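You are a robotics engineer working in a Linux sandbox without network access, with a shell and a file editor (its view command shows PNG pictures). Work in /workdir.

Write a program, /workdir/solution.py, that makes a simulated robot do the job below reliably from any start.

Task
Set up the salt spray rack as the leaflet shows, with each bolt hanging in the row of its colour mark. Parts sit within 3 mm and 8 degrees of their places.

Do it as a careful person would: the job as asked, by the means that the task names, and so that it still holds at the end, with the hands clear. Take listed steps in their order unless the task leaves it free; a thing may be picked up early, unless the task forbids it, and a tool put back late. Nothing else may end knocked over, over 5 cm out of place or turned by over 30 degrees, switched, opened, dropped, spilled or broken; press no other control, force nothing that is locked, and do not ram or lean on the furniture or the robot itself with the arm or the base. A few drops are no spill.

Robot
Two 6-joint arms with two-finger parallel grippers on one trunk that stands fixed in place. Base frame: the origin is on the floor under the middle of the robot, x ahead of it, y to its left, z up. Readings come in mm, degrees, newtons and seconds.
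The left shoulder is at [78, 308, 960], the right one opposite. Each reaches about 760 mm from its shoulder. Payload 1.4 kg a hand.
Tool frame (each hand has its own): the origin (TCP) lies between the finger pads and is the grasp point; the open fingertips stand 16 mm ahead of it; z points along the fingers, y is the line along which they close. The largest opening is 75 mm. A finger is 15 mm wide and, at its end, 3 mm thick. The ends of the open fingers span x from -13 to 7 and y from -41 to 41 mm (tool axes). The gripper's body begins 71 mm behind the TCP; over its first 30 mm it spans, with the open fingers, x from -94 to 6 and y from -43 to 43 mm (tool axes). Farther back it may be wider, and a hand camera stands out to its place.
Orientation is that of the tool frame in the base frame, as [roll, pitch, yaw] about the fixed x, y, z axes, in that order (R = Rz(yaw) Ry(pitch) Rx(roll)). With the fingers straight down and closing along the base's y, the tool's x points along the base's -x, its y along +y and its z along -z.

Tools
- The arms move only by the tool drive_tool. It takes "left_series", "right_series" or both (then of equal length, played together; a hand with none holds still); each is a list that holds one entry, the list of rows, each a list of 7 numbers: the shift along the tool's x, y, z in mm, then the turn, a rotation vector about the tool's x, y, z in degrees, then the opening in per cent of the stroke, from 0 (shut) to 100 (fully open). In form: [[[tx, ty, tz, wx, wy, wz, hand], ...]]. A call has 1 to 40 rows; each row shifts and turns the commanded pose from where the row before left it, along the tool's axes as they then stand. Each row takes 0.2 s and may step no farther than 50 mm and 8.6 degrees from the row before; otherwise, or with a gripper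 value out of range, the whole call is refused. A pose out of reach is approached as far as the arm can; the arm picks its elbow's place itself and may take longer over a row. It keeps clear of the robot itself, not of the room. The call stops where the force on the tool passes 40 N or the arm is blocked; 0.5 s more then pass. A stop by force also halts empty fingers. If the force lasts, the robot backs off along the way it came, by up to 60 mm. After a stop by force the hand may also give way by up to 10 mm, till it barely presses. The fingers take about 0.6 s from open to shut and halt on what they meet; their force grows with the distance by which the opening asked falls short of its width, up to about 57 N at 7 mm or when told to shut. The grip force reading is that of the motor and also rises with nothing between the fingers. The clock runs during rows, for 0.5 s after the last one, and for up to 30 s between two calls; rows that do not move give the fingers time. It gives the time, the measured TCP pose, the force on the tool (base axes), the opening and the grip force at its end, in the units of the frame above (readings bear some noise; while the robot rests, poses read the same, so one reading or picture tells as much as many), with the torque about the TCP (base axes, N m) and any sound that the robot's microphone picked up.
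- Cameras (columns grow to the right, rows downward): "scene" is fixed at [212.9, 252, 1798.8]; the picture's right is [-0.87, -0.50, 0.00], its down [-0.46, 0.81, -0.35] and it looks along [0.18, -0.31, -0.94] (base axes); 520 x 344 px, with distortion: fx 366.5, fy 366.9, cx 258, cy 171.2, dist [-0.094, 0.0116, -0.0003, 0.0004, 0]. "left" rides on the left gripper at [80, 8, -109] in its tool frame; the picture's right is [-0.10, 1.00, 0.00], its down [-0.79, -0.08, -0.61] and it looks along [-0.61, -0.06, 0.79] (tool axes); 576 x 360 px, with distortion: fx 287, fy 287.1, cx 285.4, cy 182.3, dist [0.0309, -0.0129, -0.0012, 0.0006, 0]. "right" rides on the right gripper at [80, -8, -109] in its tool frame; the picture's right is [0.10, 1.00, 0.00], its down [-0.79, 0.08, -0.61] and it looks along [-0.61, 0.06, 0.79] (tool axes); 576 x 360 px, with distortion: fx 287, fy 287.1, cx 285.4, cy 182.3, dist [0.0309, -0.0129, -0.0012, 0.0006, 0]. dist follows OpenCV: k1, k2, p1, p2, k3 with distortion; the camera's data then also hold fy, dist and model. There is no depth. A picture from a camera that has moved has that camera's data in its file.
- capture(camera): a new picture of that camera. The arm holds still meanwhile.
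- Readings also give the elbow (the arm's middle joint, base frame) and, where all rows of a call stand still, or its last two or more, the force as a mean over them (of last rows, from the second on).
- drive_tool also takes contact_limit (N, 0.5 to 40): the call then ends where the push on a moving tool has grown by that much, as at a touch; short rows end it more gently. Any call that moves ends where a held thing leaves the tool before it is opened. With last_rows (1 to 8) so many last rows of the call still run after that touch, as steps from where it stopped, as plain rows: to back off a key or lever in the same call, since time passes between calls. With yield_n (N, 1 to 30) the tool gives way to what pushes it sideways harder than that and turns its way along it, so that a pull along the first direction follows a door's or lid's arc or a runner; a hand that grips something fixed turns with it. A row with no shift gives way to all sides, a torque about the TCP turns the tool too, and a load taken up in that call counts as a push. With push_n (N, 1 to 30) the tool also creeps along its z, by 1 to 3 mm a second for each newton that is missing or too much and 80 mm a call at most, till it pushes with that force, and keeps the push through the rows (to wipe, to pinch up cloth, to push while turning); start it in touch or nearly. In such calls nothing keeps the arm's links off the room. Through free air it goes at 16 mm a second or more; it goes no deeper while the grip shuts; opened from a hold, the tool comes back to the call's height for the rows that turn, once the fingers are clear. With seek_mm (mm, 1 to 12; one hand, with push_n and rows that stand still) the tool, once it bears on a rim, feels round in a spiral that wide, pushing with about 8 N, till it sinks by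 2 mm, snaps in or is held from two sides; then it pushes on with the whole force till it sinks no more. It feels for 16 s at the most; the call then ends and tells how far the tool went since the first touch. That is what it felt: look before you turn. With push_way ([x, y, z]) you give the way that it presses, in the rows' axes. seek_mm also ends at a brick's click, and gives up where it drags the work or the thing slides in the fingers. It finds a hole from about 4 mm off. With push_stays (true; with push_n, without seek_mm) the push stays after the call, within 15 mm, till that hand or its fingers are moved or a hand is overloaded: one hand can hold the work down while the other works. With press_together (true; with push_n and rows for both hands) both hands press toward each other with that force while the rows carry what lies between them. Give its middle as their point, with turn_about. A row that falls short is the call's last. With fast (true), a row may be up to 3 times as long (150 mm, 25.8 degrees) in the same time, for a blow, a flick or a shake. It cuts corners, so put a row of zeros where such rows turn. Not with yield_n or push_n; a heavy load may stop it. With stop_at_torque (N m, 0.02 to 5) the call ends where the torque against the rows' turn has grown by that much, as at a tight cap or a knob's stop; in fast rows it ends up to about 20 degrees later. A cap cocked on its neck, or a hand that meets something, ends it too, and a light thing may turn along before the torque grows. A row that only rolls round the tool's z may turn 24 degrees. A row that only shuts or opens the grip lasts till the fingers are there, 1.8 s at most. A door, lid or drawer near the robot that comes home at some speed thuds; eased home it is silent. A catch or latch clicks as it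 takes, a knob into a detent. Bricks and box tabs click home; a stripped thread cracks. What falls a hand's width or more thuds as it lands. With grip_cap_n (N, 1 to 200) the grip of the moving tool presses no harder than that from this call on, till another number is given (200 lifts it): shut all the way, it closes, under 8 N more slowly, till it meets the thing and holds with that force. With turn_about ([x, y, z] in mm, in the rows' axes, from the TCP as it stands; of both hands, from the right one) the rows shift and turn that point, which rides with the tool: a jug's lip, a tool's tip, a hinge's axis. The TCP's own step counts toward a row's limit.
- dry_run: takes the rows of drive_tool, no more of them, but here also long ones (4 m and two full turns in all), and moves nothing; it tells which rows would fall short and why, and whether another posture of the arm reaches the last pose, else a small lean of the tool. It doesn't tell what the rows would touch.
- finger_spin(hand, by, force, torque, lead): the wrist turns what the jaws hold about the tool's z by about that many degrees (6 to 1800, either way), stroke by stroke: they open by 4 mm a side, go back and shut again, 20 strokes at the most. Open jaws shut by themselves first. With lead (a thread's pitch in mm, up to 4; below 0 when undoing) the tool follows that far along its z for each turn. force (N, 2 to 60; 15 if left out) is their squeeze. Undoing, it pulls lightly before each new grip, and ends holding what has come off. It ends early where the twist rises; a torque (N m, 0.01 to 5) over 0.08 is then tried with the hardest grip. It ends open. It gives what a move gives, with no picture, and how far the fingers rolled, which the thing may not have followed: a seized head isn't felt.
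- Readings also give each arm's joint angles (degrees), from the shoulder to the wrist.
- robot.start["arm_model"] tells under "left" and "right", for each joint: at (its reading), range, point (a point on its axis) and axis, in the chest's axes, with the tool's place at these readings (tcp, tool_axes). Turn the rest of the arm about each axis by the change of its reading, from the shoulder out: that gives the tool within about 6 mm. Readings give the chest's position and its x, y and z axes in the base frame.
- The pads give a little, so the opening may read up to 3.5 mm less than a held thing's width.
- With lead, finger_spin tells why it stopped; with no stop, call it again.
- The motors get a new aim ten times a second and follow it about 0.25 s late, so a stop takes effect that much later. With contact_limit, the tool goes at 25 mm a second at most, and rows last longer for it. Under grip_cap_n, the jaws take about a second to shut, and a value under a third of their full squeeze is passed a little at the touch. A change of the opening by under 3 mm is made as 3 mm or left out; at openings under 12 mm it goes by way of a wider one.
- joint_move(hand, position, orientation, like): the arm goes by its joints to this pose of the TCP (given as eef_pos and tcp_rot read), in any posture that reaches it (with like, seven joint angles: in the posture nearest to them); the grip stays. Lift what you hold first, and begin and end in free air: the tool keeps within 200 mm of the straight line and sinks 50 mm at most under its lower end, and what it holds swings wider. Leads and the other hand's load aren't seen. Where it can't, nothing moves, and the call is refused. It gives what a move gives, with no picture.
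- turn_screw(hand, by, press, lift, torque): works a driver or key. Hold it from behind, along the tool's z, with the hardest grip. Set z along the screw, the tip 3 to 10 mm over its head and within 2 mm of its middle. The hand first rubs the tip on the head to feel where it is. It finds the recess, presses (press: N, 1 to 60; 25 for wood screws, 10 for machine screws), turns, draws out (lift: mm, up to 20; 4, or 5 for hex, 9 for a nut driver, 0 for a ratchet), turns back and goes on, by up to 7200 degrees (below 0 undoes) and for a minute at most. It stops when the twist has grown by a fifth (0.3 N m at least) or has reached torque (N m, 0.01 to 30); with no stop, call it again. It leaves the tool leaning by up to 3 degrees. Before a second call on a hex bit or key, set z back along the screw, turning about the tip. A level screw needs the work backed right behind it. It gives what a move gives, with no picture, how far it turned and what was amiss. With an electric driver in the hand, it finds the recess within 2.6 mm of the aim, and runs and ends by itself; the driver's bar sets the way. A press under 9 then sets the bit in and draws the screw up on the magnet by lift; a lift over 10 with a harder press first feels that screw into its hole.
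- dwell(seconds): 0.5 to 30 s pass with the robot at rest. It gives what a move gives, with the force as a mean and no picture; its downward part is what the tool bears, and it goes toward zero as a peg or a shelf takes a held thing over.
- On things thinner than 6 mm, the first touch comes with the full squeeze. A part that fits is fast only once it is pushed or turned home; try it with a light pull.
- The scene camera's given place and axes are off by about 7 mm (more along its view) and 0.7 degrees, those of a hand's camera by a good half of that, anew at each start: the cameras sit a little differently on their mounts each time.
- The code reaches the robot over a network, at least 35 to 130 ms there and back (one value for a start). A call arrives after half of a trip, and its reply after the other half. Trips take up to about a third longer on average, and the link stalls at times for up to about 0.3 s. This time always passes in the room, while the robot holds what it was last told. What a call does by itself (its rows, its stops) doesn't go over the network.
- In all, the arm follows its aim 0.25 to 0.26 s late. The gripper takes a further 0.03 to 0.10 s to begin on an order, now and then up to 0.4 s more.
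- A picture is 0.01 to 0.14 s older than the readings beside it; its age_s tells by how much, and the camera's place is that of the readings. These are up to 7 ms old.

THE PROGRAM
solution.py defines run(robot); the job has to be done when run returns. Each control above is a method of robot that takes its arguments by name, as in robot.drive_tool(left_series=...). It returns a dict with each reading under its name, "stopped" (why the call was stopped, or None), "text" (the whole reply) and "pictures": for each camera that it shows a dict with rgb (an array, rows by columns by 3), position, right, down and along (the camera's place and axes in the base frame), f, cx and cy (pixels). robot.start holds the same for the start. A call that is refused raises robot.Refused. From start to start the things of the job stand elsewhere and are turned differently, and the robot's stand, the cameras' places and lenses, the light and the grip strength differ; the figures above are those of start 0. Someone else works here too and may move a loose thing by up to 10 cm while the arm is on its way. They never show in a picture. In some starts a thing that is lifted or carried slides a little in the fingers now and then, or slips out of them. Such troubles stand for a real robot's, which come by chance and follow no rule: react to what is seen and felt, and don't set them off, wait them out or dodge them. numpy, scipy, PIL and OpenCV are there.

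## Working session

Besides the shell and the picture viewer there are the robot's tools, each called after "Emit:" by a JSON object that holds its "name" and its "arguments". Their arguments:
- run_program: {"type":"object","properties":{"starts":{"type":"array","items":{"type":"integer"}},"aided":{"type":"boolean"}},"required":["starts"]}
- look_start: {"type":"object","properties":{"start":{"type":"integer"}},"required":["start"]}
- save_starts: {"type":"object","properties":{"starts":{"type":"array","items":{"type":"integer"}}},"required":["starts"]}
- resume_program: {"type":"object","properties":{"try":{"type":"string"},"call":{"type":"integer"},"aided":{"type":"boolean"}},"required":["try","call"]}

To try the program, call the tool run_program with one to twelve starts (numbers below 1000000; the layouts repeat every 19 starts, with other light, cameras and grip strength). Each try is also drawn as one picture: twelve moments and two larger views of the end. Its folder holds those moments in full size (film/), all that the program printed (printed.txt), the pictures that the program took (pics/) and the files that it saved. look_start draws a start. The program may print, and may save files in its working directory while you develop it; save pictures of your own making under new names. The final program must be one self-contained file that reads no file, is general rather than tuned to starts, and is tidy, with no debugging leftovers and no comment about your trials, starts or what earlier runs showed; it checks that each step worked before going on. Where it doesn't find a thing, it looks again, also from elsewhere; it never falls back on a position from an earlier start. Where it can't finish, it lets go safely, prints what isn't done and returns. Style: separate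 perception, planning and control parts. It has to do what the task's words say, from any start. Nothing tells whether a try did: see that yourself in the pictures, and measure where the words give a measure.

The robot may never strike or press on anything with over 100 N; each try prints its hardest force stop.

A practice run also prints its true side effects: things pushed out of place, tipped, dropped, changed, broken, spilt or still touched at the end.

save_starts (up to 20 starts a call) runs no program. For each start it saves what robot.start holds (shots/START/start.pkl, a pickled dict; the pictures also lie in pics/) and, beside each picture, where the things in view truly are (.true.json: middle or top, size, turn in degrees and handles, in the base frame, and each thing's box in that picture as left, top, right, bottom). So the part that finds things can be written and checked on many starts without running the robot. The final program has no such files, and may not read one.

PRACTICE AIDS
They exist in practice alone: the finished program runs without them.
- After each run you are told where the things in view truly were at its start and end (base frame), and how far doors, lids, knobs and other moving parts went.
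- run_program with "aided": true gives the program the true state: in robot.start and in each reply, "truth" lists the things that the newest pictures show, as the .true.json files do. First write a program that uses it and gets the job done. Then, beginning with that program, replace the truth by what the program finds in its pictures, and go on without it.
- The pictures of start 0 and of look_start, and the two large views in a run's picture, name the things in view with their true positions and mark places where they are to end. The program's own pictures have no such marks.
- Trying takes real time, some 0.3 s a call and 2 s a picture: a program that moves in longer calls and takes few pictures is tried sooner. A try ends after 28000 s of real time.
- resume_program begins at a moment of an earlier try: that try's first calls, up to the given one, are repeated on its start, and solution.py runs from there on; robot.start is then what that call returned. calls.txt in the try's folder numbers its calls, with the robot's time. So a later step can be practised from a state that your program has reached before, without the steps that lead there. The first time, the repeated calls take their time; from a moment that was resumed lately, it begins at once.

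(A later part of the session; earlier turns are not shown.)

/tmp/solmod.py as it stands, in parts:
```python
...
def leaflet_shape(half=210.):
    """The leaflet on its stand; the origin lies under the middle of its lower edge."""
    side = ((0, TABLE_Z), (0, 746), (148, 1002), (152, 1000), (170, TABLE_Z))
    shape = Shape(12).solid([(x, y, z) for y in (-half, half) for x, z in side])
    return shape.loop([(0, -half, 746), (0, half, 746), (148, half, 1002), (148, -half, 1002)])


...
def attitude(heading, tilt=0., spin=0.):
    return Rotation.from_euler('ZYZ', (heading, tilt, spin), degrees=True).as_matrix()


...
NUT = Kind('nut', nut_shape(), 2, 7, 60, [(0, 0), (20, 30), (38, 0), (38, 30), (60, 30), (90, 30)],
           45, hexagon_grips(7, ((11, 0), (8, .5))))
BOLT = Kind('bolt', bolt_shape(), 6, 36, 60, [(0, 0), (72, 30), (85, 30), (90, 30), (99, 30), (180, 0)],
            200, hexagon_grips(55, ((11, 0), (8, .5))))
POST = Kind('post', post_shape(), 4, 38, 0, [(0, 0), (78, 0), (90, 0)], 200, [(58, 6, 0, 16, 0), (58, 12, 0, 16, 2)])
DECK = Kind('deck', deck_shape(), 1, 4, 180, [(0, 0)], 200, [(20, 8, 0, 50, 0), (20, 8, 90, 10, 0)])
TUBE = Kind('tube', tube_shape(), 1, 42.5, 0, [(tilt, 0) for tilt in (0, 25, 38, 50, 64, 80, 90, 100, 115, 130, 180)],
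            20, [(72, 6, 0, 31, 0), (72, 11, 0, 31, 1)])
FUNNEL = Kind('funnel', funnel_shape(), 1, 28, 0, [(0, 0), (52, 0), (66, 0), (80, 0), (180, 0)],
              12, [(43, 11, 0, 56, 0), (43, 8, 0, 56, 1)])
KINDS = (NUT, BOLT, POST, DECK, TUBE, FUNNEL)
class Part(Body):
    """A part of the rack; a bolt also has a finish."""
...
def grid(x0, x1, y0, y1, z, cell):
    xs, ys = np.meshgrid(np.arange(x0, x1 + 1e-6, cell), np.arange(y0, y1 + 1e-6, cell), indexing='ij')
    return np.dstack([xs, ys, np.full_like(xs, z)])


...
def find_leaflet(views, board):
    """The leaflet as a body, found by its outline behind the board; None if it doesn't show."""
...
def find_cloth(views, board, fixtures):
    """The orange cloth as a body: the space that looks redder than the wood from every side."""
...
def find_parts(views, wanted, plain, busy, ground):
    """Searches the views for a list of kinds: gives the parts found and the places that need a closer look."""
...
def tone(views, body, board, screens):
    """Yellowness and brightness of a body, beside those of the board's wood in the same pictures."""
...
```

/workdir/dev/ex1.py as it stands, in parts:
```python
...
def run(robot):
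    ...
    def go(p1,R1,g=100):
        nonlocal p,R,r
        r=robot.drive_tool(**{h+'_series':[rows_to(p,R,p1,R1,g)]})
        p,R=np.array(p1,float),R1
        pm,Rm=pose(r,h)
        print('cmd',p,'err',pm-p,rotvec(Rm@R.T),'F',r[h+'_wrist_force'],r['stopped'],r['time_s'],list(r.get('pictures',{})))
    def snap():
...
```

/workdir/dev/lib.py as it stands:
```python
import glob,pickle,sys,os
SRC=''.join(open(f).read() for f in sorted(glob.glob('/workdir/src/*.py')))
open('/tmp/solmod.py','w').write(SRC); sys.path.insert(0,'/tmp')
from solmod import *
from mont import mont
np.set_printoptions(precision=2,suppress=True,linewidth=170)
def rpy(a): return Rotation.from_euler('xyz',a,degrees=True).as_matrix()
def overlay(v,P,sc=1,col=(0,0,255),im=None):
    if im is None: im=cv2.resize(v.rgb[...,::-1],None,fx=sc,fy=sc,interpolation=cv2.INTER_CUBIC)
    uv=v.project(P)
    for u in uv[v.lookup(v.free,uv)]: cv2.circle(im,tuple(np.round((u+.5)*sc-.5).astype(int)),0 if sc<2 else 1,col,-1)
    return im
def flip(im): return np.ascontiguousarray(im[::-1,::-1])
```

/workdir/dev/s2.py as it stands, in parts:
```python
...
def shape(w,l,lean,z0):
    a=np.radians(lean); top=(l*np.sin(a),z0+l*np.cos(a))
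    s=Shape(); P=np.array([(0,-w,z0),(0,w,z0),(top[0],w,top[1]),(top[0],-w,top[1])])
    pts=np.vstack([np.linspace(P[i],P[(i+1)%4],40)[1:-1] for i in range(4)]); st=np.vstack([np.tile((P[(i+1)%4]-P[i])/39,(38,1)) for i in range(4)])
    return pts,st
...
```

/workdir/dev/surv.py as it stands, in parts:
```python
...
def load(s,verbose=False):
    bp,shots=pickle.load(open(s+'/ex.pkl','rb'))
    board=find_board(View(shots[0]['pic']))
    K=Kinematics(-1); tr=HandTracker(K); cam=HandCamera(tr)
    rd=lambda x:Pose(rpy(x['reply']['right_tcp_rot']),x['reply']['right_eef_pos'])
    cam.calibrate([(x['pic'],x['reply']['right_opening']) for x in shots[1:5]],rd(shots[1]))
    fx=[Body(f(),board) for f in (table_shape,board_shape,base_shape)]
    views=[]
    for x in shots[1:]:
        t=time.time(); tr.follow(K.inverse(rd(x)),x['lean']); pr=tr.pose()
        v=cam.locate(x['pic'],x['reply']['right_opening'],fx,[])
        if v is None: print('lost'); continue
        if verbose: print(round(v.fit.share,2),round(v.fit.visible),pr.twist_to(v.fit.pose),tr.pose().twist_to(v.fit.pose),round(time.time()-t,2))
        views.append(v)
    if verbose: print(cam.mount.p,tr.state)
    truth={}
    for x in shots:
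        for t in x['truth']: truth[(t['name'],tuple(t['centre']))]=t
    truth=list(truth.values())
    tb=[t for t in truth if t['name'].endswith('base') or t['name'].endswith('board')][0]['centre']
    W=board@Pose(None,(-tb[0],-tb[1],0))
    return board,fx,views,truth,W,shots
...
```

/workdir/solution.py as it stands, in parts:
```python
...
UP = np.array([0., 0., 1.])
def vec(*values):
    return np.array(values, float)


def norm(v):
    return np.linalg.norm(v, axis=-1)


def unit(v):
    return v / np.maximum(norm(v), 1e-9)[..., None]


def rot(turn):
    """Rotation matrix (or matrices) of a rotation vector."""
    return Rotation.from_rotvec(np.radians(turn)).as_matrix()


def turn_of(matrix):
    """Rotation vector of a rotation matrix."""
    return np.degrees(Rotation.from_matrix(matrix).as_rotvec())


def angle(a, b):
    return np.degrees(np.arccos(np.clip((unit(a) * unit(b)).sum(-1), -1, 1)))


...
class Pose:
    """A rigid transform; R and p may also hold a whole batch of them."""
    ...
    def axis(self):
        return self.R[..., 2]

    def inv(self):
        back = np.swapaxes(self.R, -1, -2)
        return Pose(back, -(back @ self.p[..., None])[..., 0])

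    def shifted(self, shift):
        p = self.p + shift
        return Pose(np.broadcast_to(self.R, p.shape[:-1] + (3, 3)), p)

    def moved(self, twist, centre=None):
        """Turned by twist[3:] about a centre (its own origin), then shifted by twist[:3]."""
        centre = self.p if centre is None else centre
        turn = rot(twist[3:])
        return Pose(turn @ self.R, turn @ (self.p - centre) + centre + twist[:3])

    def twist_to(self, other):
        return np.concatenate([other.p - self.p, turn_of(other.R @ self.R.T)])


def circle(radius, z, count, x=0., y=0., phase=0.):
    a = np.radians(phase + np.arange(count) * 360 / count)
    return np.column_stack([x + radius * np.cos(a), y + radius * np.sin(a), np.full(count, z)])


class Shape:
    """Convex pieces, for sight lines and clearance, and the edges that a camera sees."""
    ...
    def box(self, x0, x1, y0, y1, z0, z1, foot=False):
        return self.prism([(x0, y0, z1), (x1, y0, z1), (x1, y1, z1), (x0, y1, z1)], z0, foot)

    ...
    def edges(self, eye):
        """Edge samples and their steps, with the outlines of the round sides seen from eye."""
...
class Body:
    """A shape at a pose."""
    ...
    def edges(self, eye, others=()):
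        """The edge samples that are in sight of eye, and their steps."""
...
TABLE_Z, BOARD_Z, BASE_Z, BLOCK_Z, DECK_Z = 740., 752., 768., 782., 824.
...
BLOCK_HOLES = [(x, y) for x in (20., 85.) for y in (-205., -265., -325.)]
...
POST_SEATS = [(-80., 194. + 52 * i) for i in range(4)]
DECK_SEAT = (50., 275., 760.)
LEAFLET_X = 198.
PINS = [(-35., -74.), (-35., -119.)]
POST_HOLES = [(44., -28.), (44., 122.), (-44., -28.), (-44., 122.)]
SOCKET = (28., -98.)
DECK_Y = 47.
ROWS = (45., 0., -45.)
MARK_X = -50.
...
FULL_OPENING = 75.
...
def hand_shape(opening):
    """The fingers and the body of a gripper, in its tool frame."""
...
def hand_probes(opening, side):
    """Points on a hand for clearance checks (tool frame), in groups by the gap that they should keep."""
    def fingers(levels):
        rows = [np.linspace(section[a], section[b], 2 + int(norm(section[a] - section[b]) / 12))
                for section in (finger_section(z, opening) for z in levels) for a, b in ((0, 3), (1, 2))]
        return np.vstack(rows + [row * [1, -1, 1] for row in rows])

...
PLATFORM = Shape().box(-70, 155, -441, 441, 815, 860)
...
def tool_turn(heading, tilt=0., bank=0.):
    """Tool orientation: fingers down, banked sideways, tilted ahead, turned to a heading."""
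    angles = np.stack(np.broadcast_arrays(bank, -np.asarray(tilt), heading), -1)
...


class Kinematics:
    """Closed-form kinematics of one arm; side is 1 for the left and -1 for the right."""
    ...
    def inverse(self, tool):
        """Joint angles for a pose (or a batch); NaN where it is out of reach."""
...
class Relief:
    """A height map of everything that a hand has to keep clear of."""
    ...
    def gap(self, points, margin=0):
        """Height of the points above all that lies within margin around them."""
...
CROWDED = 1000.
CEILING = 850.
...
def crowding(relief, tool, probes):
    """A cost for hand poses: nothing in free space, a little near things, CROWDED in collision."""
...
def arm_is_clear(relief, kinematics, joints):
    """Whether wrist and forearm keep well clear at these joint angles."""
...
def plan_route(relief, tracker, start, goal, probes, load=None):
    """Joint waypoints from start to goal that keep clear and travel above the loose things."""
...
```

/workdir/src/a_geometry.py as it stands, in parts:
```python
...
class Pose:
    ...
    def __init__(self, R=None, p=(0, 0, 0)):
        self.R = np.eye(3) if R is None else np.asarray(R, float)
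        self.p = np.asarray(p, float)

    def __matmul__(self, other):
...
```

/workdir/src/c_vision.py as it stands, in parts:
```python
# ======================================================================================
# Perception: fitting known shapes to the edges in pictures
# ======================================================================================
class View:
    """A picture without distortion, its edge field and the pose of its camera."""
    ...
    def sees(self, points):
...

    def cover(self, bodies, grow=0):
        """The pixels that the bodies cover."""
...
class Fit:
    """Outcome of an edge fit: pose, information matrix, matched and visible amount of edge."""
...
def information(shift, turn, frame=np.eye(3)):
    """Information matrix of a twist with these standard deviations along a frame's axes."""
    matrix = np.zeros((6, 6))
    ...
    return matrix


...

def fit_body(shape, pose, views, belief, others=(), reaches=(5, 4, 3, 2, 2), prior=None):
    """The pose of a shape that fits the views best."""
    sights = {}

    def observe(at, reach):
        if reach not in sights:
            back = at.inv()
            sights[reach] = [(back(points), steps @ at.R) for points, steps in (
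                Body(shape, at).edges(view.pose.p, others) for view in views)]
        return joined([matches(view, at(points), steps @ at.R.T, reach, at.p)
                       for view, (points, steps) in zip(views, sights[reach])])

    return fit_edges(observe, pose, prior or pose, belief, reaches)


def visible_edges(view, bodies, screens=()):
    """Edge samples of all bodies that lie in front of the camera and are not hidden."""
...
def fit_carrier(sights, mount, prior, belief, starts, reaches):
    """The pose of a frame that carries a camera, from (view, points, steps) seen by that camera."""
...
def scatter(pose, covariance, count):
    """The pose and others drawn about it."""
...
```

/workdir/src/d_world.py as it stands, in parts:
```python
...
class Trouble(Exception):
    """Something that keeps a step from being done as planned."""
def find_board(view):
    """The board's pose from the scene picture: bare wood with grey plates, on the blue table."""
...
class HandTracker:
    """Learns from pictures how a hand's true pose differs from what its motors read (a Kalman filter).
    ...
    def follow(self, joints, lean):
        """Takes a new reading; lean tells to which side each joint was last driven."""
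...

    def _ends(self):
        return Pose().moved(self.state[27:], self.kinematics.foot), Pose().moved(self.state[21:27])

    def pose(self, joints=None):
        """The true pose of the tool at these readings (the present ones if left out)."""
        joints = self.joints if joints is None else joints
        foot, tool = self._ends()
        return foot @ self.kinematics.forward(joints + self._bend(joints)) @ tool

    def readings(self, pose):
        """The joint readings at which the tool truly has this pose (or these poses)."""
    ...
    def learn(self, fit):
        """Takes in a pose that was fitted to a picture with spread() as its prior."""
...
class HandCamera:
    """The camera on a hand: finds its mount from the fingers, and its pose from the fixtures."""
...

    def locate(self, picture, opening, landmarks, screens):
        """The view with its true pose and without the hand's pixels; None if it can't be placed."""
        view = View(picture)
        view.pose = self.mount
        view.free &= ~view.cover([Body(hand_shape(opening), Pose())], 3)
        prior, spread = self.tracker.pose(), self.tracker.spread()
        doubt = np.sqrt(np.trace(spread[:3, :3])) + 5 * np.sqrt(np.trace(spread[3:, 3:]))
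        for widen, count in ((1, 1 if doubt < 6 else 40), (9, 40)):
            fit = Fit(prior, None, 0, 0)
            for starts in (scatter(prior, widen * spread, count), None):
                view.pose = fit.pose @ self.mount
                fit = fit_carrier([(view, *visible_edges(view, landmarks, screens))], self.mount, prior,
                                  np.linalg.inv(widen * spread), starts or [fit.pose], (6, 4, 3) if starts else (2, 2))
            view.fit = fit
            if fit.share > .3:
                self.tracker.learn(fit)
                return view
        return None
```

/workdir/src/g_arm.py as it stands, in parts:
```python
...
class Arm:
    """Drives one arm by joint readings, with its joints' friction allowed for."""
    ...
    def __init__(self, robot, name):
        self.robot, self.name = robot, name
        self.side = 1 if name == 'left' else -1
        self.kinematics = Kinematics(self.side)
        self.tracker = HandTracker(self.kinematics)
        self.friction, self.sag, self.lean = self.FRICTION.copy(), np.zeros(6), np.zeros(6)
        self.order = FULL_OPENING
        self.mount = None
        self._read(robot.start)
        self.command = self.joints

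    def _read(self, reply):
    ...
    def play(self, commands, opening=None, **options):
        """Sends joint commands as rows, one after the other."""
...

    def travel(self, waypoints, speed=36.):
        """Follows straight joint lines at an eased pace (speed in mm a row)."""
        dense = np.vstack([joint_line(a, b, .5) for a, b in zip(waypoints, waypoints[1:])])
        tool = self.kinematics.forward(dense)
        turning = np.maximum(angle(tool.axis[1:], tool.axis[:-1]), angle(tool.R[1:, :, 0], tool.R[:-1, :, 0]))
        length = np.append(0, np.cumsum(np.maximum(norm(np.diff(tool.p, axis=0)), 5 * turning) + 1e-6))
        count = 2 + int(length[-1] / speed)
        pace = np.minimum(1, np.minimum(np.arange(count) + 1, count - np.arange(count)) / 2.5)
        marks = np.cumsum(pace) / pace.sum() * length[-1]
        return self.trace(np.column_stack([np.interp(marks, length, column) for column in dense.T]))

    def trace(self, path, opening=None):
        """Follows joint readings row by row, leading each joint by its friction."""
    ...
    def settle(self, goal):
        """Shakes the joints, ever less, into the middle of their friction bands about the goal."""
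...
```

```bash
cd /workdir && python - <<'E'
p='src/d_world.py'; s=open(p).read()
i=s.index('    def locate(self, picture')
s=s[:i]+'''    def locate(self, picture, opening, landmarks, screens):
        """The view with its true pose and without the hand's pixels, and whether the landmarks bear that pose out."""
        view = View(picture)
        view.pose = self.mount
        view.free &= ~view.cover([Body(hand_shape(opening), Pose())], 3)
        prior, spread = self.tracker.pose(), self.tracker.spread()
        doubt = np.sqrt(np.trace(spread[:3, :3])) + 5 * np.sqrt(np.trace(spread[3:, 3:]))
        for widen, count in ((1, 1 if doubt < 6 else 40), (9, 40)):
            fit = Fit(prior, None, 0, 0)
            for starts in (scatter(prior, widen * spread, count), None):
                view.pose = fit.pose @ self.mount
                fit = fit_carrier([(view, *visible_edges(view, landmarks, screens))], self.mount, prior,
                                  np.linalg.inv(widen * spread), starts or [fit.pose], (6, 4, 3) if starts else (2, 2))
            view.fit = fit
            if fit.share > .35 and fit.matched > 20:
                self.tracker.learn(fit)
                return view, True
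        view.pose = prior @ self.mount
        return view, False
'''
s=s.replace("def _ends(self):","def ends(self):\n        \"\"\"The offsets of the arm's foot and of its tool.\"\"\"").replace("self._ends()","self.ends()")
open(p,'w').write(s)
s=open('dev/surv.py').read()
s=s.replace("v=cam.locate(","v,ok=cam.locate(").replace("if v is None:","if not ok:")
open('dev/surv.py','w').write(s)
E
cat > src/e_scene.py <<'E'


# ======================================================================================
# Perception: what is known of the work place
# ======================================================================================

class Site:
    """A place for a part on a carrier body.

    depth: how far the part goes in; slide: how far above its seat it may be let go;
    lands: the pose in which it comes to rest, if it is let go leaning."""

    def __init__(self, carrier, local, depth=0., slide=0., lands=None):
        self.carrier, self.local, self.depth, self.slide, self.lands = carrier, local, depth, slide, lands

    @property
    def pose(self):
        return self.carrier.pose @ self.local

    def error(self, part):
        """How far the part is from sitting here, in mm and in degrees."""
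        if part.kind.period:
            turn = norm(turn_of((part.pose @ part.kind.spins).R @ self.pose.R.T)).min()
        else:
            turn = min(angle(way * part.pose.axis, self.pose.axis) for way in ((1, -1) if part.kind is POST else (1,)))
        return norm(part.middle - self.pose(part.kind.middle)), turn


class World:
    """The fixtures and all parts that are not in a hand."""

    def __init__(self, board):
        self.board = board
        self.fixtures = [Body(shape(), board) for shape in (table_shape, board_shape, base_shape)]
        self.base = Body(self.fixtures[2].shape, board)
        self.platform = Body(PLATFORM, Pose())
        self.leaflet = self.cloth = None
        self.parts = [Part(POST, board @ Pose(None, (x, y, BOARD_Z + 2))) for x, y in POST_SEATS]
        self.parts.append(Part(DECK, board @ Pose(None, DECK_SEAT)))

    @property
    def busy(self):
        """Leaflet and cloth; till the leaflet is found, the whole strip in which it may stand counts."""
        strip = Body(leaflet_shape(390), self.board @ Pose(None, (LEAFLET_X - 15, 0, 0)))
        return [self.leaflet or strip] + ([self.cloth] if self.cloth else [])

    def others(self, *without):
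        return self.busy + [part for part in self.parts if part not in without]

    def relief(self, *without):
        return Relief(self.fixtures + [self.platform] + self.others(*without))

    def refit(self, body, views, shift=(3, 3, .5), turn=(1, 1, 6), screens=()):
        """Fits a body anew: True if it shows where it was thought to be, None if it is out of sight."""
        screens = [other for other in self.fixtures + self.others(body) if other.shape is not body.shape
                   or isinstance(body, Part)] + list(screens)
        fit = fit_body(body.shape, body.pose, views, information(shift, turn), screens)
        if fit.visible < 25:
            return None
        if fit.share < .4:
            fit = max([fit] + [fit_body(body.shape, start, views, information(shift, turn), screens, prior=body.pose)
                               for start in scatter(body.pose, np.linalg.inv(information(shift, turn)), 8)[1:]],
                      key=lambda option: option.share)
        print('    refit', getattr(body, 'kind', NUT).name if isinstance(body, Part) else 'base', round(fit.share, 2), round(fit.visible), body.pose.twist_to(fit.pose))  # DEBUG
        if fit.share > .33:
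            body.pose = fit.pose
        return fit.share > .33

    def missing(self, held=()):
        """The kinds of the parts whose place is not known."""
        known = [part.kind for part in (*self.parts, *held)]
        return [kind for kind in KINDS for _ in range(kind.count - known.count(kind))]

    def discover(self, views):
        """Searches the views for the missing parts; gives the places that need a closer look."""
        self.leaflet = self.leaflet or find_leaflet(views, self.board)
        self.cloth = self.cloth or find_cloth(views, self.board, self.fixtures)
        ground = Relief(self.fixtures + self.busy[:1] + [part for part in self.parts if part.kind is DECK])
        found, doubts = find_parts(views, self.missing(), self.fixtures + self.parts, self.busy, ground)
        self.parts += found
        for part in found:
            if part.kind is BOLT:
                part.finish = self.finish_of(part, views, dark=-.75)
                if part.finish is None:
                    self.parts.remove(part)
        return doubts

    def finish_of(self, body, views, dark):
        seen = tone(views, body, self.board, self.fixtures + self.others())
        return None if seen is None else 'yellow' if seen[0] > .08 else 'black' if seen[1] < dark else 'zinc'

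    def read_marks(self, views):
        """The finish that the colour mark of each row asks for; None unless all three are clear."""
        marks = [self.finish_of(Body(Shape().box(MARK_X - 7, MARK_X + 7, DECK_Y + row - 15, DECK_Y + row + 15,
                                                 BASE_Z - .1, BASE_Z), self.board), views, dark=-.15) for row in ROWS]
        return dict(zip(marks, ROWS)) if set(marks) == {'zinc', 'yellow', 'black'} else None
E
cat > src/f_task.py <<'E'


# ======================================================================================
# Planning: where to look from
# ======================================================================================

def plan_views(world, tracker, sample, targets, limit, rng, near=330.):
    """Joint readings from which a hand's camera sees the targets, each from three sides if it can.

    sample is any view of that camera, posed in the tool frame."""
    relief, side = world.relief(), tracker.kinematics.side
    count = 5000
    places = targets[rng.integers(len(targets), size=count)] * [1, 1, 0] + rng.uniform((-260, -170, 870), (40, 170, 990), (count, 3))
    outward = places - tracker.kinematics.foot
    tools = Pose(tool_turn(np.degrees(np.arctan2(outward[:, 1], outward[:, 0])) + rng.uniform(-80, 80, count),
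                           rng.uniform(-20, 35, count)), places)
    joints = tracker.readings(tools)
    good = (tracker.kinematics.slack(joints) > 6) & (places[:, 1] * side > -150)
    tools, joints = tools[good], joints[good]
    outline = tools(np.vstack(hand_probes(FULL_OPENING, side))[::3])
    good = ((relief.gap(outline, 44) > 30) & (outline[..., 2] > CEILING + 10)).all(1) & arm_is_clear(relief, tracker.kinematics, joints)
    tools, joints = tools[good][:700], joints[good][:700]
    eyes, back = tools(sample.pose.p), tools.inv()
    landmarks = np.vstack([body.pose(body.shape.points[::6]) for body in world.fixtures[1:]])
    anchored = np.clip(sample.sees(back(landmarks)).sum(1) / 35, 0, 1) ** 2
    rays = eyes[:, None] - targets
    worth = sample.sees(back(targets)) * np.minimum(near / norm(rays), 1) ** 2 * anchored[:, None]
    for aside in circle(22, 0, 4):
        worth *= .5 + .5 * sample.sees(back(targets + aside))
    for distance in (30, 55, 90):
        worth *= relief.gap(targets + unit(rays) * distance) > 0
    need, chosen = np.ones(len(targets)), []
    while len(joints) and len(chosen) < limit:
        gain = worth @ need
        best = gain.argmax()
        if gain[best] < .035 * len(targets) * (len(chosen) > 2):
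            break
        chosen.append(joints[best])
        need = need * (1 - .55 * worth[best])
        worth = worth * np.where(worth[best] > .3, np.clip(angle(rays, rays[best]) / 25, 0, 1), 1)
    tour = [tracker.joints]
    while chosen:
        tour.append(chosen.pop(int(np.argmin([norm(q - tour[-1]) for q in chosen]))))
    return tour[1:]


# ======================================================================================
# Planning: how to grip a part and where to set it down on its way
# ======================================================================================

PITCHES = np.concatenate([np.arange(-140, -79, 15), np.arange(-70, 71, 5), np.arange(80, 141, 15)])
STAND_OFF = 38.
PICK_PLAY, RELEASE_PLAY = 13., 7.
HOP_COST = 14.


def holds_of(kind, grip):
    """The tool's poses in the part's frame for one grip at all pitches, and what they cost."""
    height, place, spin, _, cost = grip
    turns = tool_turn(spin, PITCHES)
    return Pose(turns, height * UP - turns @ vec(-1.5, 0, place)), cost / 2 + np.minimum(abs(PITCHES) / 40, 2) ** 2


def ease(relief, tracker, tools, opening, rise):
    """The cost of working at these tool poses: coming along the fingers, and going up by rise."""
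    kinematics, probes = tracker.kinematics, hand_probes(opening, tracker.kinematics.side)
    cost = np.zeros(len(tools.p))
    for back, up, share in ((0, 0, 1), (0, rise, .3), (STAND_OFF, 0, .3), (14, 0, .3), (0, rise / 2, .3)):
        index = np.flatnonzero(cost < CROWDED)
        poses = tools[index].shifted(up * UP - back * tools.axis[index])
        joints = tracker.readings(poses)
        slack = kinematics.slack(joints)
        cost[index[slack < 2]] = CROWDED
        index, poses, joints, slack = index[slack >= 2], poses[slack >= 2], joints[slack >= 2], slack[slack >= 2]
        if len(index):
            tight = crowding(relief, poses, probes) + CROWDED * ~arm_is_clear(relief, kinematics, joints)
            awkward = np.maximum(14 - slack, 0) / 6 + abs(joints[:, 4] - 90) / 60 + abs(joints[:, 5]) / 150
            cost[index] += np.where(tight >= CROWDED, CROWDED, share * (tight + awkward))
    return cost


def hold_costs(relief, tracker, kind, pose, play, rise):
    """For each way to hold a part at this pose: the least cost, and the turn about its axis that has it."""
    costs = []
    for grip in kind.grips:
        holds, price = holds_of(kind, grip)
        tools = pose @ kind.spins[:, None] @ holds
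        cost = ease(relief, tracker, Pose(tools.R.reshape(-1, 3, 3), tools.p.reshape(-1, 3)),
                    min(grip[3] + play, FULL_OPENING), rise)
        costs.append(cost.reshape(-1, len(PITCHES)) + price)
    return np.hstack(costs).min(0), np.hstack(costs).argmin(0)


def way_out(relief, part):
    """How far a part has to be lifted to come clear of what surrounds it."""
    return 15 + max(0., -relief.gap(part.pose(part.kind.skin), 4).min())


def clear_spots(world, relief, foot, count):
    """Level places with much room around them, within easy reach."""
    places = world.board(grid(-190, 150, -560, 560, 0, 10).reshape(-1, 3))
    places[:, 2] = -relief.gap(places)
    level = np.all([abs(relief.gap(places + aside)) < 1 for aside in (*circle(42, 0, 8), *circle(20, 0, 4))], 0)
    room = sum(np.clip(relief.gap(places, margin) / 20 + 1, 0, 1) for margin in (44, 60, 80, 110))
    merit = np.where(level & (relief.gap(places, 44) > -1) & (abs(places[:, 2] - TABLE_Z - 6) < 8),
                     room - abs(norm((places - foot)[:, :2]) - 380) / 70, -np.inf)
    spots = []
    while len(spots) < count and merit.max() > -2:
        spots.append(places[merit.argmax()])
        merit[norm(places - spots[-1]) < 90] = -np.inf
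    return spots


def stations(world, relief, part, foot):
    """Where a part can be set down for a new grip, as (cost, site)."""
    kind, found = part.kind, []
    floor, spins = Body(None, Pose()), (0, 30) if kind.period == 60 else (0,)
    if kind in (BOLT, POST):
        holes = [hole for hole in BLOCK_HOLES if relief.gap(world.board(vec(*hole, BLOCK_Z + 1)), 22) > 0]
        found += [(0, Site(world.fixtures[1], Pose(attitude(spin), (*hole, BOARD_Z)), BLOCK_Z - BOARD_Z, 8))
                  for hole in holes for spin in spins]
    for spot in clear_spots(world, relief, foot, 3):
        def set_down(turn):
            return Pose(turn, spot - turn @ kind.middle * [1, 1, 0] - (kind.skin @ turn.T)[:, 2].min() * UP)

        if kind is not POST:
            found += [(25 if kind is BOLT else 0, Site(floor, set_down(attitude(spin)))) for spin in spins]
        for heading in range(0, 360, 45):
            if kind is NUT:
                found += [(3 + tilt / 6, Site(floor, set_down(attitude(heading, tilt, 30)), lands=set_down(attitude(heading + 30))))
                          for tilt in (25, 40)]
            elif kind is not DECK:
                found.append((6, Site(floor, set_down(attitude(heading, {BOLT: 85, FUNNEL: 66}.get(kind, 90), 30)))))
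    return found


class Hop:
    """One carry: which tracker's arm does it, the tool's pose in the part's frame, the width held, and where to."""

    def __init__(self, cost, tracker, hold, width, site):
        self.cost, self.tracker, self.hold, self.width, self.site = cost, tracker, hold, width, site


def plan_hop(world, trackers, part, goal):
    """The first carry on the cheapest way that brings the part to its goal; None if there is none."""
    kind, relief = part.kind, world.relief(part)

    def costs(pose, play, rise):
        found = [hold_costs(relief, tracker, kind, pose, play, rise) for tracker in trackers]
        return np.concatenate([cost for cost, _ in found]), np.concatenate([spin for _, spin in found])

    def put_costs(site):
        return costs(site.pose.shifted(site.slide * UP), RELEASE_PLAY, site.depth + 10 - site.slide)[0]

    take, spins = costs(part.pose, PICK_PLAY, way_out(relief, part))
    sites, onward = [goal], [put_costs(goal)]
    if take.min() < CROWDED and (take + onward[0]).min() > 2 * HOP_COST:
        stops = [stop for tracker in trackers for stop in stations(world, relief, part, tracker.kinematics.foot)]
        puts = np.array([put_costs(site) + price + HOP_COST for price, site in stops]).reshape(len(stops), len(take))
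        takes = np.array([costs(site.lands or site.pose, PICK_PLAY, site.depth + 15)[0] for _, site in stops]).reshape(puts.shape)
        rest = (takes + onward[0]).min(1)
        rest = np.minimum(rest, ((takes[:, None] + puts).min(2) + rest).min(1, initial=np.inf))
        sites += [site for _, site in stops]
        onward += list(puts + rest[:, None])
    total = take + np.array(onward)
    site, choice = np.unravel_index(total.argmin(), total.shape)
    if total.min() >= CROWDED:
        return None
    arm, grip, pitch = np.unravel_index(choice, (len(trackers), len(kind.grips), len(PITCHES)))
    print('  hop', round(total.min(), 1), 'direct', round(total[0].min(), 1), 'arm', trackers[arm].kinematics.side, kind.grips[grip], PITCHES[pitch], 'goal' if site == 0 else (sites[site].pose.p, sites[site].pose.axis))  # DEBUG
    return Hop(total.min(), trackers[arm], kind.spins[spins[choice]] @ holds_of(kind, kind.grips[grip])[0][pitch],
               kind.grips[grip][3], sites[site])


def plan_put(relief, tracker, held, opening, site):
    """The pose that the held part should have at the site (turned about its axis as suits the arm), or None."""
    seats = site.pose @ held.kind.spins
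    cost = ease(relief, tracker, seats.shifted(site.slide * UP) @ held.pose.inv(),
                min(opening + RELEASE_PLAY, FULL_OPENING), site.depth + 10 - site.slide)
    return held.kind.spins[cost.argmin()] if cost.min() < CROWDED else None
E
cat > src/h_worker.py <<'E'


# ======================================================================================
# Control: one hand at work
# ======================================================================================

class Worker:
    """An arm with its camera: looks, takes and sets down. held is the part in the hand, posed in the tool frame."""

    def __init__(self, robot, name, world):
        self.robot, self.world = robot, world
        self.arm = Arm(robot, name)
        self.tracker = self.arm.tracker
        self.camera = HandCamera(self.tracker)
        self.held = self.sample = None
        self.rng = np.random.default_rng(1)

    def picture(self):
        return self.robot.capture(camera=self.arm.name)['pictures'][self.arm.name]

    def carried(self):
        """The held part as a body in the room, in a list."""
        return [Part(self.held.kind, self.arm.pose @ self.held.pose, self.held.finish)] if self.held else []

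    def calibrate(self):
        shots = []
        for opening in (FULL_OPENING, 40, 0):
            self.arm.grip(opening)
            shots.append((self.picture(), self.arm.opening))
        self.camera.calibrate(shots, self.arm.reading)
        self.sample = View(shots[-1][0])
        self.sample.pose = self.camera.mount
        self.sample.free &= ~self.sample.cover([Body(hand_shape(0), Pose())], 3)

    def look(self):
        """A view with its true pose; view.placed tells whether landmarks were seen in it."""
        before = self.arm.pose  # DEBUG
        view, view.placed = self.camera.locate(self.picture(), self.arm.opening, self.world.fixtures,
                                               self.world.others() + self.carried())
        note('look', self, view, round(view.fit.share, 2), round(view.fit.visible), before.twist_to(self.arm.pose))  # DEBUG
        return view

    def go(self, joints, opening=None):
        """Travels to joint readings by a clear route."""
        if self.tracker.kinematics.slack(joints) < 0:
            raise Trouble('a place is out of reach')
        opening = self.arm.order if opening is None else opening
        probes = hand_probes(max(self.arm.opening, opening), self.arm.side)
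        load = self.held.pose(self.held.kind.skin[::4]) if self.held else None
        route = plan_route(self.world.relief(), self.tracker, self.arm.joints, joints, probes, load)
        if route is None:
            raise Trouble('no clear route')
        self.check(self.arm.travel(route, opening))

    def slide(self, goal, step=10.):
        """Moves the tool straight to a true pose."""
        start = self.arm.pose
        twist = start.twist_to(goal)
        shares = np.linspace(0, 1, 2 + int(max(norm(twist[:3]), 4 * norm(twist[3:])) / step))[1:]
        path = np.array([self.tracker.readings(start.moved(share * twist)) for share in shares])
        if not np.isfinite(path).all():
            raise Trouble('a place is out of reach')
        self.check(self.arm.trace(path))

    @staticmethod
    def check(stopped):
        if stopped:
            raise Trouble(f'a move was stopped: {stopped}')

    def survey(self, targets, limit, near=330.):
        """Views of the targets from several sides."""
        sample, views = self.sample, []
        if sample is None:
            self.calibrate()
        for joints in plan_views(self.world, self.tracker, self.sample, targets, limit, self.rng, near):
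            try:
                self.go(joints, 0)
            except Trouble:
                continue
            views.append(self.look())
        return [view for view in views if view.placed]

    def inspect(self, view):
        """Finds how the held part sits in the fingers."""
        tool, kind = view.pose @ self.camera.mount.inv(), self.held.kind
        grip = tool(vec(0, 0, 9))
        back = (tool @ self.held.pose).inv()
        shape_at = Pose((tool @ self.held.pose).R, grip)
        offset = Pose(None, -back(grip))
        belief = information((1.5, .4, 1.5), (.7, 5, 1.5), tool.R)
        fit = fit_body(kind.shape, shape_at, [view], belief, offset=offset)
        pose = tool.inv() @ fit.pose @ offset
        print('    inspect', round(fit.share, 2), round(fit.visible), self.held.pose.twist_to(pose))  # DEBUG
        if fit.share < .3:
            raise Trouble('the held part does not show')
        self.held.pose = pose

    def pick(self, part, hop):
        world, arm = self.world, self.arm
        tool = part.pose @ hop.hold
        self.go(self.tracker.readings(tool.shifted(-STAND_OFF * tool.axis)), min(hop.width + PICK_PLAY, FULL_OPENING))
        if not world.refit(part, [self.look()]):
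            world.parts.remove(part)
            raise Trouble(f'the {part.kind.name} is not where it was')
        tool = part.pose @ hop.hold
        self.slide(tool.shifted(-12 * tool.axis), 14)
        self.slide(tool, 6)
        print('    at grip', (arm.pose.twist_to(tool).reshape(2, 3) @ tool.R).ravel())  # DEBUG
        held = Part(part.kind, arm.pose.inv() @ part.pose, part.finish)
        arm.grip(0, part.kind.force)
        print('    gripped', arm.opening, arm.reply[arm.name + '_finger_force'], (arm.pose.twist_to(tool).reshape(2, 3) @ tool.R).ravel())  # DEBUG
        if not hop.width - 5 < arm.opening < hop.width + 4:
            raise Trouble(f'the fingers missed the {part.kind.name}')
        held.pose = Pose(hop.hold.inv().R, hop.hold.inv().p + (held.pose(hop.hold.p)) * [1, 0, 1])
        rise = way_out(world.relief(part), part)
        world.parts.remove(part)
        self.held = held
        self.slide(arm.pose.shifted(rise * UP))
        self.inspect(self.look())

    def put(self, site):
        world, arm = self.world, self.arm
        spin = plan_put(world.relief(), self.tracker, self.held, arm.opening, site)
        if spin is None:
            raise Trouble('the hand does not fit there')

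        def tool_at(height):
            return (site.pose @ spin).shifted(height * UP) @ self.held.pose.inv()

        self.go(self.tracker.readings(tool_at(site.depth + 14)))
        insert(self, site, spin, tool_at)
        part = self.carried()[0]
        part.pose = site.lands or site.pose @ spin
        arm.grip(arm.opening + RELEASE_PLAY + 2)
        self.held = None
        world.parts.append(part)
        self.slide(arm.pose.shifted(-STAND_OFF * arm.pose.axis), 14)
        world.refit(part, [self.look()], (1, 1, 2), (3, 3, 5))
        print('    placed', site.error(part))  # DEBUG
        return part
E
python - <<'E'
p='/workdir/src/g_arm.py'; s=open(p).read()
s=s.replace("def travel(self, waypoints, speed=36.):","def travel(self, waypoints, opening, speed=36.):")
s=s.replace("for column in dense.T]))","for column in dense.T]), opening)")
s=s.replace("        self.mount = None\n","")
s+='''
    def grip(self, opening, force=200):
        """Opens or shuts the fingers, pressing with that force at the most."""
        return self.play([self.command] * 2, opening, grip_cap_n=force)
'''
open(p,'w').write(s)
p='/workdir/src/c_vision.py'; s=open(p).read()
s=s.replace('''reaches=(5, 4, 3, 2, 2), prior=None):
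    """The pose of a shape that fits the views best."""''','''reaches=(5, 4, 3, 2, 2), prior=None, offset=Pose()):
    """The pose that fits the views best, of a frame in which the shape has the given offset."""''')
s=s.replace("Body(shape, at).edges(view.pose.p, others)","Body(shape, at @ offset).edges(view.pose.p, others)")
open(p,'w').write(s)
E
cat > dev/debug.py <<'E'


import pickle, time
np.set_printoptions(precision=2, suppress=True, linewidth=170)
COUNT = [0]
def note(tag, worker, view, *values):
    COUNT[0] += 1
    print('   ', tag, COUNT[0], worker.arm.name[0], 't', worker.arm.reply['time_s'], *values)
    with open(f'v{COUNT[0]:03d}.pkl', 'wb') as f:
        pickle.dump(dict(rgb=cv2.imencode('.png', view.rgb)[1], focal=view.focal, centre=view.centre, R=view.pose.R, p=view.pose.p, board=(worker.world.board.R, worker.world.board.p),
                         mount=(worker.camera.mount.R, worker.camera.mount.p), opening=worker.arm.opening,
                         parts=[(p.kind.name, p.pose.R, p.pose.p) for p in worker.world.parts + worker.carried()]), f)
E
cat > dev/ex5.py <<'E'

def insert(self, site, spin, tool_at):
    arm, world = self.arm, self.world
    def err(h):
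        return (arm.pose @ self.held.pose).twist_to((site.pose @ spin).shifted(h * UP))
    self.slide(tool_at(site.depth + 7), 5)
    for i in range(4):
        view = self.look(); self.inspect(view)
        if i == 0: world.refit(site.carrier, [view], (.7, .7, .2), (.05, .05, .3), self.carried())
        e = err(site.depth + 7); print('    hover', e, arm.sag)
        if norm(e[:2]) < .6: break
        arm.settle(self.tracker.readings(tool_at(site.depth + 7)))
        print('    settled', err(site.depth + 7))
    for h in (site.depth + 2, site.depth - 3, site.depth - 8):
        self.slide(tool_at(h), 2.5)
        print('    down', h, err(h), np.array(arm.reply[arm.name + '_wrist_force']))
    if err(site.depth)[2] < 3:
        view = self.look(); self.inspect(view); print('    stuck', err(site.depth))
        way = arm.reading.R.T @ -UP
        r = self.robot.drive_tool(**{arm.name + '_series': [[[0, 0, 0, 0, 0, 0, 0]] * 2]}, push_n=4, seek_mm=4, push_way=[float(v) for v in way])
        t = arm.reply['time_s']; arm._read(r); arm.command = arm.joints - arm.sag
        print('    seek', r['time_s'] - t, r['text'][:420].replace('\n', ' '), err(0))
    if err(site.depth)[2] > 3:
        self.slide(tool_at(0 if site.slide == 0 else 2), 8)
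        print('    home', err(0), np.array(arm.reply[arm.name + '_wrist_force']))

def run(robot):
    world = World(find_board(View(robot.start['pictures']['scene'])))
    L, R = Worker(robot, 'left', world), Worker(robot, 'right', world)
    for w in (L, R):
        w.go(w.tracker.kinematics.inverse(Pose(tool_turn(0, 5), (300, 430 * w.arm.side, 990))))
    vs = L.survey(world.board(grid(-100, 100, -100, 380, 775, 40).reshape(-1, 3)), 4)
    print(L.camera.mount.p)
    posts = world.parts[:4]; deck = world.parts[4]
    for p in world.parts: world.refit(p, vs, (2, 2, 2), (2, 2, 3))
    sites = [Site(world.base, Pose(None, (x, y, BASE_Z - 10)), 10) for x, y in POST_HOLES]
    for part, site in list(zip(posts, sites)) + [(deck, Site(world.base, Pose(None, (0, DECK_Y, DECK_Z)), 10))]:
        hop = plan_hop(world, [L.tracker], part, site)
        L.pick(part, hop); L.put(hop.site)
E
cat > dev/build.sh <<'E'
#!/bin/bash
cd /workdir; cat src/*.py dev/debug.py "$@" > solution.py; python -m py_compile solution.py
E
chmod +x dev/build.sh; dev/build.sh dev/ex5.py
cat > dev/t1.py <<'E'
from surv import *
board,fx,views,truth,W,shots=load('runs/006_start33')
world=World(board); t=time.time(); world.discover(views); print(time.time()-t,[(p.kind.name,p.finish) for p in world.parts],world.read_marks(views))
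pickle.dump(([(p.kind.name,p.pose.R,p.pose.p) for p in world.parts]),open('/tmp/p33.pkl','wb'))
tr=[HandTracker(Kinematics(s)) for s in (1,-1)]
for k in tr: k.follow(k.kinematics.inverse(Pose(tool_turn(0,5),(300,430*k.kinematics.side,990))),np.zeros(6))
deck=Part(DECK,board@Pose(None,(0,DECK_Y,DECK_Z)))
for p in world.parts:
    site={NUT:Site(world.base,Pose(None,(*PINS[0],768)),20,6),POST:Site(world.base,Pose(None,(44,-28,758)),10),DECK:Site(world.base,Pose(None,(0,DECK_Y,DECK_Z)),10),BOLT:Site(deck,Pose(None,(34,45,-42)),50,8),TUBE:Site(world.base,Pose(None,(*SOCKET,758)),10),FUNNEL:Site(world.base,Pose(None,(*SOCKET,834)),9)}[p.kind]
    t=time.time(); print(p.kind.name,p.middle,p.pose.axis); h=plan_hop(world,[tr[p.kind not in (POST,DECK)]],p,site); print('     ',h and h.cost,round(time.time()-t,1))
v=views[0]; v.pose=Pose(rot([-30.6,-27.7,81.1]),(80,-8,-109)); t=time.time()
tg=board(grid(-220,200,-520,-40,0,30).reshape(-1,3)); tg[:,2]=20-world.relief(*world.parts).gap(tg); tg=tg[tg[:,2]<810]
q=plan_views(world,tr[1],v,tg,12,np.random.default_rng(0)); print(len(tg),time.time()-t,np.array([tr[1].pose(x).p for x in q]))
E
python dev/t1.py
```

```text
21.283809900283813 [('post', None), ('post', None), ('post', None), ('post', None), ('deck', None), ('nut', None), ('nut', None), ('bolt', 'yellow'), ('bolt', 'yellow'), ('bolt', 'black'), ('bolt', 'black'), ('bolt', 'zinc'), ('bolt', 'zinc'), ('tube', None), ('funnel', None)] {'zinc': 45.0, 'yellow': 0.0, 'black': -45.0}
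post [432. 170. 792.] [0. 0. 1.]Traceback (most recent call last):
  File "/workdir/dev/t1.py", line 10, in <module>
    t=time.time(); print(p.kind.name,p.middle,p.pose.axis); h=plan_hop(world,[tr[p.kind not in (POST,DECK)]],p,site); print('     ',h and h.cost,round(time.time()-t,1))
                                                              ~~~~~~~~^^^^^^^^^^^^^^^^^^^^^^^^^^^^^^^^^^^^^^^^^^^^^^
  File "/tmp/solmod.py", line 1381, in plan_hop
    take, spins = costs(part.pose, PICK_PLAY, way_out(relief, part))
                  ~~~~~^^^^^^^^^^^^^^^^^^^^^^^^^^^^^^^^^^^^^^^^^^^^^
  File "/tmp/solmod.py", line 1375, in costs
    found = [hold_costs(relief, tracker, kind, pose, play, rise) for tracker in trackers]
             ~~~~~~~~~~^^^^^^^^^^^^^^^^^^^^^^^^^^^^^^^^^^^^^^^^^
  File "/tmp/solmod.py", line 1313, in hold_costs
    tools = pose @ kind.spins[:, None] @ holds
            ~~~~~^~~~~~~~~~~~~~~~~~~~~
  File "/tmp/solmod.py", line 56, in __matmul__
    return Pose(self.R @ other.R, (self.R @ other.p[..., None])[..., 0] + self.p)
                                   ~~~~~~~^~~~~~~~~~~~~~~~~~~~
ValueError: matmul: Input operand 1 has a mismatch in its core dimension 0, with gufunc signature (n?,k),(k,m?)->(n?,m?) (size 1 is different from 3)
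```

```bash
cd /workdir && python - <<'E'
p='src/a_geometry.py'; s=open(p).read()
s=s.replace('''        self.R = np.eye(3) if R is None else np.asarray(R, float)
        self.p = np.asarray(p, float)
''','''        self.R = np.eye(3) if R is None else np.asarray(R, float)
        self.p = np.zeros(self.R.shape[:-1]) + p
''')
open(p,'w').write(s)
s=open('dev/t1.py').read()
s=s.replace("world.discover(views); print(time.time()-t,[(p.kind.name,p.finish) for p in world.parts],world.read_marks(views))\npickle.dump(([(p.kind.name,p.pose.R,p.pose.p) for p in world.parts]),open('/tmp/p33.pkl','wb'))","world.leaflet=find_leaflet(views,board); world.cloth=find_cloth(views,board,fx); world.parts=[Part(globals()[k.upper()],Pose(R,p)) for k,R,p in pickle.load(open('/tmp/p33.pkl','rb'))]")
open('dev/t1.py','w').write(s)
E
python dev/t1.py
```

```text
post [432. 170. 792.] [0. 0. 1.]
  hop 1.9 direct 1.9 arm 1 [58.  6.  0. 16.  0.] 35 goal
      1.900996261515381 0.1
post [432. 222. 792.] [0. 0. 1.]
  hop 1.9 direct 1.9 arm 1 [58.  6.  0. 16.  0.] 35 goal
      1.8578784110741977 0.1
post [432. 274. 792.] [0. 0. 1.]
  hop 1.9 direct 1.9 arm 1 [58.  6.  0. 16.  0.] 35 goal
      1.8923616288823761 0.1
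post [432. 326. 792.] [0. 0. 1.]
  hop 1.9 direct 1.9 arm 1 [58.  6.  0. 16.  0.] 35 goal
      1.8923616288823761 0.1
deck [562. 251. 764.] [0. 0. 1.]
  hop 2.5 direct 2.5 arm 1 [20.  8.  0. 50.  0.] 20 goal
      2.5024039159641402 0.1
nut [ 467.95 -216.98  759.16] [ 0.02 -0.01  1.  ]
  hop 2.1 direct 2.1 arm -1 [ 7.   11.    0.   23.99  0.  ] 0 goal
      2.1091177594309642 0.2
nut [ 368.23 -367.77  747.14] [ 0.02 -0.01  1.  ]
      None 0.2
bolt [ 664.85 -152.59  775.86] [-0.03 -0.02  1.  ]
  hop 3.2 direct 3.2 arm -1 [55.   11.    0.   23.99  0.  ] 40 goal
      3.244393104638079 0.2
bolt [ 570.34 -379.27  788.19] [ 0.02 -0.    1.  ]
  hop 3.1 direct 3.1 arm -1 [55.   11.    0.   23.99  0.  ] 40 goal
      3.09425578266299 0.2
bolt [ 354.7  -342.77  752.08] [-0.59 -0.8   0.1 ]
      None 0.2
bolt [ 482.53 -503.49  748.6 ] [ 0.29 -0.95  0.08]
  hop 26.6 direct 26.6 arm -1 [55.   8.  30.  27.7  5.5] 80 goal
      26.55731147155088 0.2
bolt [ 491.35 -293.15  787.11] [ 0.03 -0.01  1.  ]
  hop 3.2 direct 3.2 arm -1 [55.   11.    0.   23.99  0.  ] 40 goal
      3.2192309512240884 0.2
bolt [ 360.76 -258.47  751.12] [-0.38 -0.92  0.11]
  hop 14.6 direct 14.6 arm -1 [55.   11.    0.   23.99  0.  ] 55 goal
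      14.599783976566664 0.2
tube [ 686.48 -214.55  779.77] [0.75 0.   0.66]
  hop 35.5 direct 1000.4 arm -1 [72.  6.  0. 31.  0.] 95 (array([ 372.05, -523.95,  755.8 ]), array([-0.71, -0.71,  0.  ]))
      35.46355586001572 1.5
funnel [ 668.91 -370.11  767.76] [ 0.02 -0.    1.  ]
  hop 2.0 direct 2.0 arm -1 [43. 11.  0. 56.  0.] 35 goal
      1.9541001126993953 0.1
242 0.2573843002319336 [[ 388.66 -348.43  957.72]
 [ 439.71 -246.9   914.12]
 [ 457.72 -339.85  944.71]
 [ 538.57 -167.1   899.32]
 [ 238.54 -174.62  896.74]
 [ 283.17 -316.08  876.98]
 [ 260.32 -402.33  906.73]
 [ 456.07 -397.66  897.61]
 [ 516.65 -179.53  899.93]]
```

```bash
cd /workdir && dev/build.sh dev/ex5.py
```

```text
(no output)
```

Emit:
{"name": "run_program", "arguments": {"starts": [22]}}

```text
start 22: the program crashed; ended at 156 s after 119 calls; force stops 0; side effects: fograck deck is still touched; picture: runs/007_start22/film.png
truly, at the start (base frame, mm): plated sample nut middle [310.0, -444.0, 752.0], turned -88.0 degrees; plated sample nut middle [608.0, -412.0, 752.0], turned -83.0 degrees; rack post middle [380.0, 265.0, 792.0], turned -90.0 degrees; rack post middle [380.0, 213.0, 792.0], turned -90.0 degrees; rack post middle [380.0, 161.0, 792.0], turned -90.0 degrees; rack post middle [380.0, 109.0, 792.0], turned -90.0 degrees; rack deck middle [510.0, 190.0, 775.0], turned -90.0 degrees; zinc sample bolt middle [495.0, -453.0, 782.0], turned 8.0 degrees; zinc sample bolt middle [371.0, -194.0, 782.0], turned 92.0 degrees; yellow sample bolt middle [445.0, -392.0, 782.0], turned -168.0 degrees; yellow sample bolt middle [277.0, -479.0, 750.0], turned 86.0 degrees; black sample bolt middle [314.0, -261.0, 750.0], turned 163.0 degrees; black sample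 bolt middle [625.0, -467.0, 770.0], turned -25.0 degrees; fog collector tube middle [431.0, -316.0, 794.0], turned 38.0 degrees; fog collector funnel middle [604.0, -273.0, 764.0], turned 133.0 degrees; salt spray rack base middle [460.0, -85.0, 770.0], turned -90.0 degrees
truly, at the end (base frame, mm): plated sample nut middle [310.0, -444.0, 752.0], turned -88.0 degrees; plated sample nut middle [608.0, -412.0, 752.0], turned -83.0 degrees; rack post middle [429.0, 25.0, 776.0], turned -149.0 degrees; rack post middle [416.0, -113.0, 796.0], turned -121.0 degrees; rack post middle [504.0, 37.0, 796.0], turned -91.0 degrees; rack post middle [504.0, -113.0, 796.0], turned -121.0 degrees; rack deck middle [517.0, 189.0, 775.0], turned -89.0 degrees; zinc sample bolt middle [495.0, -453.0, 782.0], turned 7.0 degrees; zinc sample bolt middle [371.0, -194.0, 782.0], turned 92.0 degrees; yellow sample bolt middle [445.0, -392.0, 782.0], turned -168.0 degrees; yellow sample bolt middle [277.0, -479.0, 750.0], turned 86.0 degrees; black sample bolt middle [314.0, -261.0, 750.0], turned 163.0 degrees; black sample bolt middle [625.0, -467.0, 770.0], turned -25.0 degrees; fog collector tube middle [431.0, -316.0, 794.0], turned 38.0 degrees; fog collector funnel middle [604.0, -273.0, 764.0], turned 133.0 degrees; salt spray rack base middle [460.0, -85.0, 770.0], turned -90.0 degrees
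0.46 45 [ 0.05  0.14  0.05 -0.12  0.06 -0.02]
    hover [-0.32  1.14  0.91  0.11  0.25  0.03] [-0.11  0.48  0.33 -0.31 -0.13 -0.  ]
    settled [ 2.14 -0.67  0.9  -0.28 -0.19  0.02]
    look 31 l t 124.0 0.6 647 [-0.09 -0.04 -0.07 -0.03  0.03  0.01]
    inspect 0.48 45 [ 0.03 -0.08 -0.23  0.04 -0.14  0.03]
    hover [ 2.34 -0.56  0.73 -0.12 -0.15  0.04] [-0.01  0.42  0.63 -0.33 -0.05  0.09]
    settled [-3.17  0.09 -1.43  0.19  0.5  -0.25]
    down 12 [ 0.13 -0.41 -0.69 -0.01  0.08  0.11] [ 0.7 -0.9  1.1]
    down 7 [ 2.39 -1.77 -1.04 -0.23 -0.25 -0.05] [-5.8  4.1  0.5]
    down 2 [ 1.68 -0.96 -5.92 -0.1  -0.11 -0.06] [-1.7  1.4  4.6]
    look 32 l t 129.8 0.61 625 [ 0.27  0.74  0.16  0.08 -0.01  0.07]
    inspect 0.46 45 [ 0.28 -0.05 -0.23  0.04  0.07  0.01]
    stuck [ 1.61 -1.94  1.69 -0.2  -0.17 -0.12]
    seek 17.19999999999999 time_s: 147.0 left_eef_pos: [410.9, 36.4, 830.4] left_tcp_rot: [179.0, -0.9, 136.8] left_wrist_force: [-6.0, 5.2, 5.5] left_mean force: [-0.32, 0.23, 7.04] left_torque: [-0.03, -0.09, 0.02] left_opening: 14.6 left_finger_force: 58.1 left_joint angles: [37.9, 55.3, 0.0, 57.7, 67.8, 91.1, -5.4] left_elbow: [247.2, 155.2, 1110.1] right_eef_pos: [300.6, -428.7, 988.3] right_tcp_rot: [179.7, 4.3, -179.9] right_wrist_force [ 1.1  -2.34 -7.8  -0.23  0.54  0.71]
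    look 33 l t 149.2 0.59 639 [ 0.45 -1.93  0.28 -0.18 -0.28 -0.15]
    refit post 0.26 73 [ 1.79  0.87  0.04  1.89 -0.35 -0.01]
    placed (np.float64(0.0), np.float64(0.0))
  hop 2.0 direct 2.0 arm 1 [20.  8.  0. 50.  0.] 20 goal
    look 34 l t 152.5 0.57 105 [-0.05 -0.08 -0.4  -0.19  0.11  0.04]
    refit deck 0.51 326 [-0.13  0.15  0.32 -0.    0.03 -0.05]
    at grip [ 3.34  0.88 -2.77  0.05  0.47  0.03]
    gripped 49.6 57.9 [ 4.81  0.77 -3.09  0.03  0.58  0.21]
    look 35 l t 156.3 0.55 88 [-0.09 -0.86  0.24 -0.18  0.07 -0.09]
    inspect 0.18 312 [-1.23 -0.06  0.85  0.55 -1.47  0.43]
Traceback (most recent call last):
  File "solution.py", line 1688, in run
    L.pick(part, hop); L.put(hop.site)
    ~~~~~~^^^^^^^^^^^
  File "solution.py", line 1616, in pick
    self.inspect(self.look())
    ~~~~~~~~~~~~^^^^^^^^^^^^^
  File "solution.py", line 1592, in inspect
    raise Trouble('the held part does not show')
<run_path>.Trouble: the held part does not show
```

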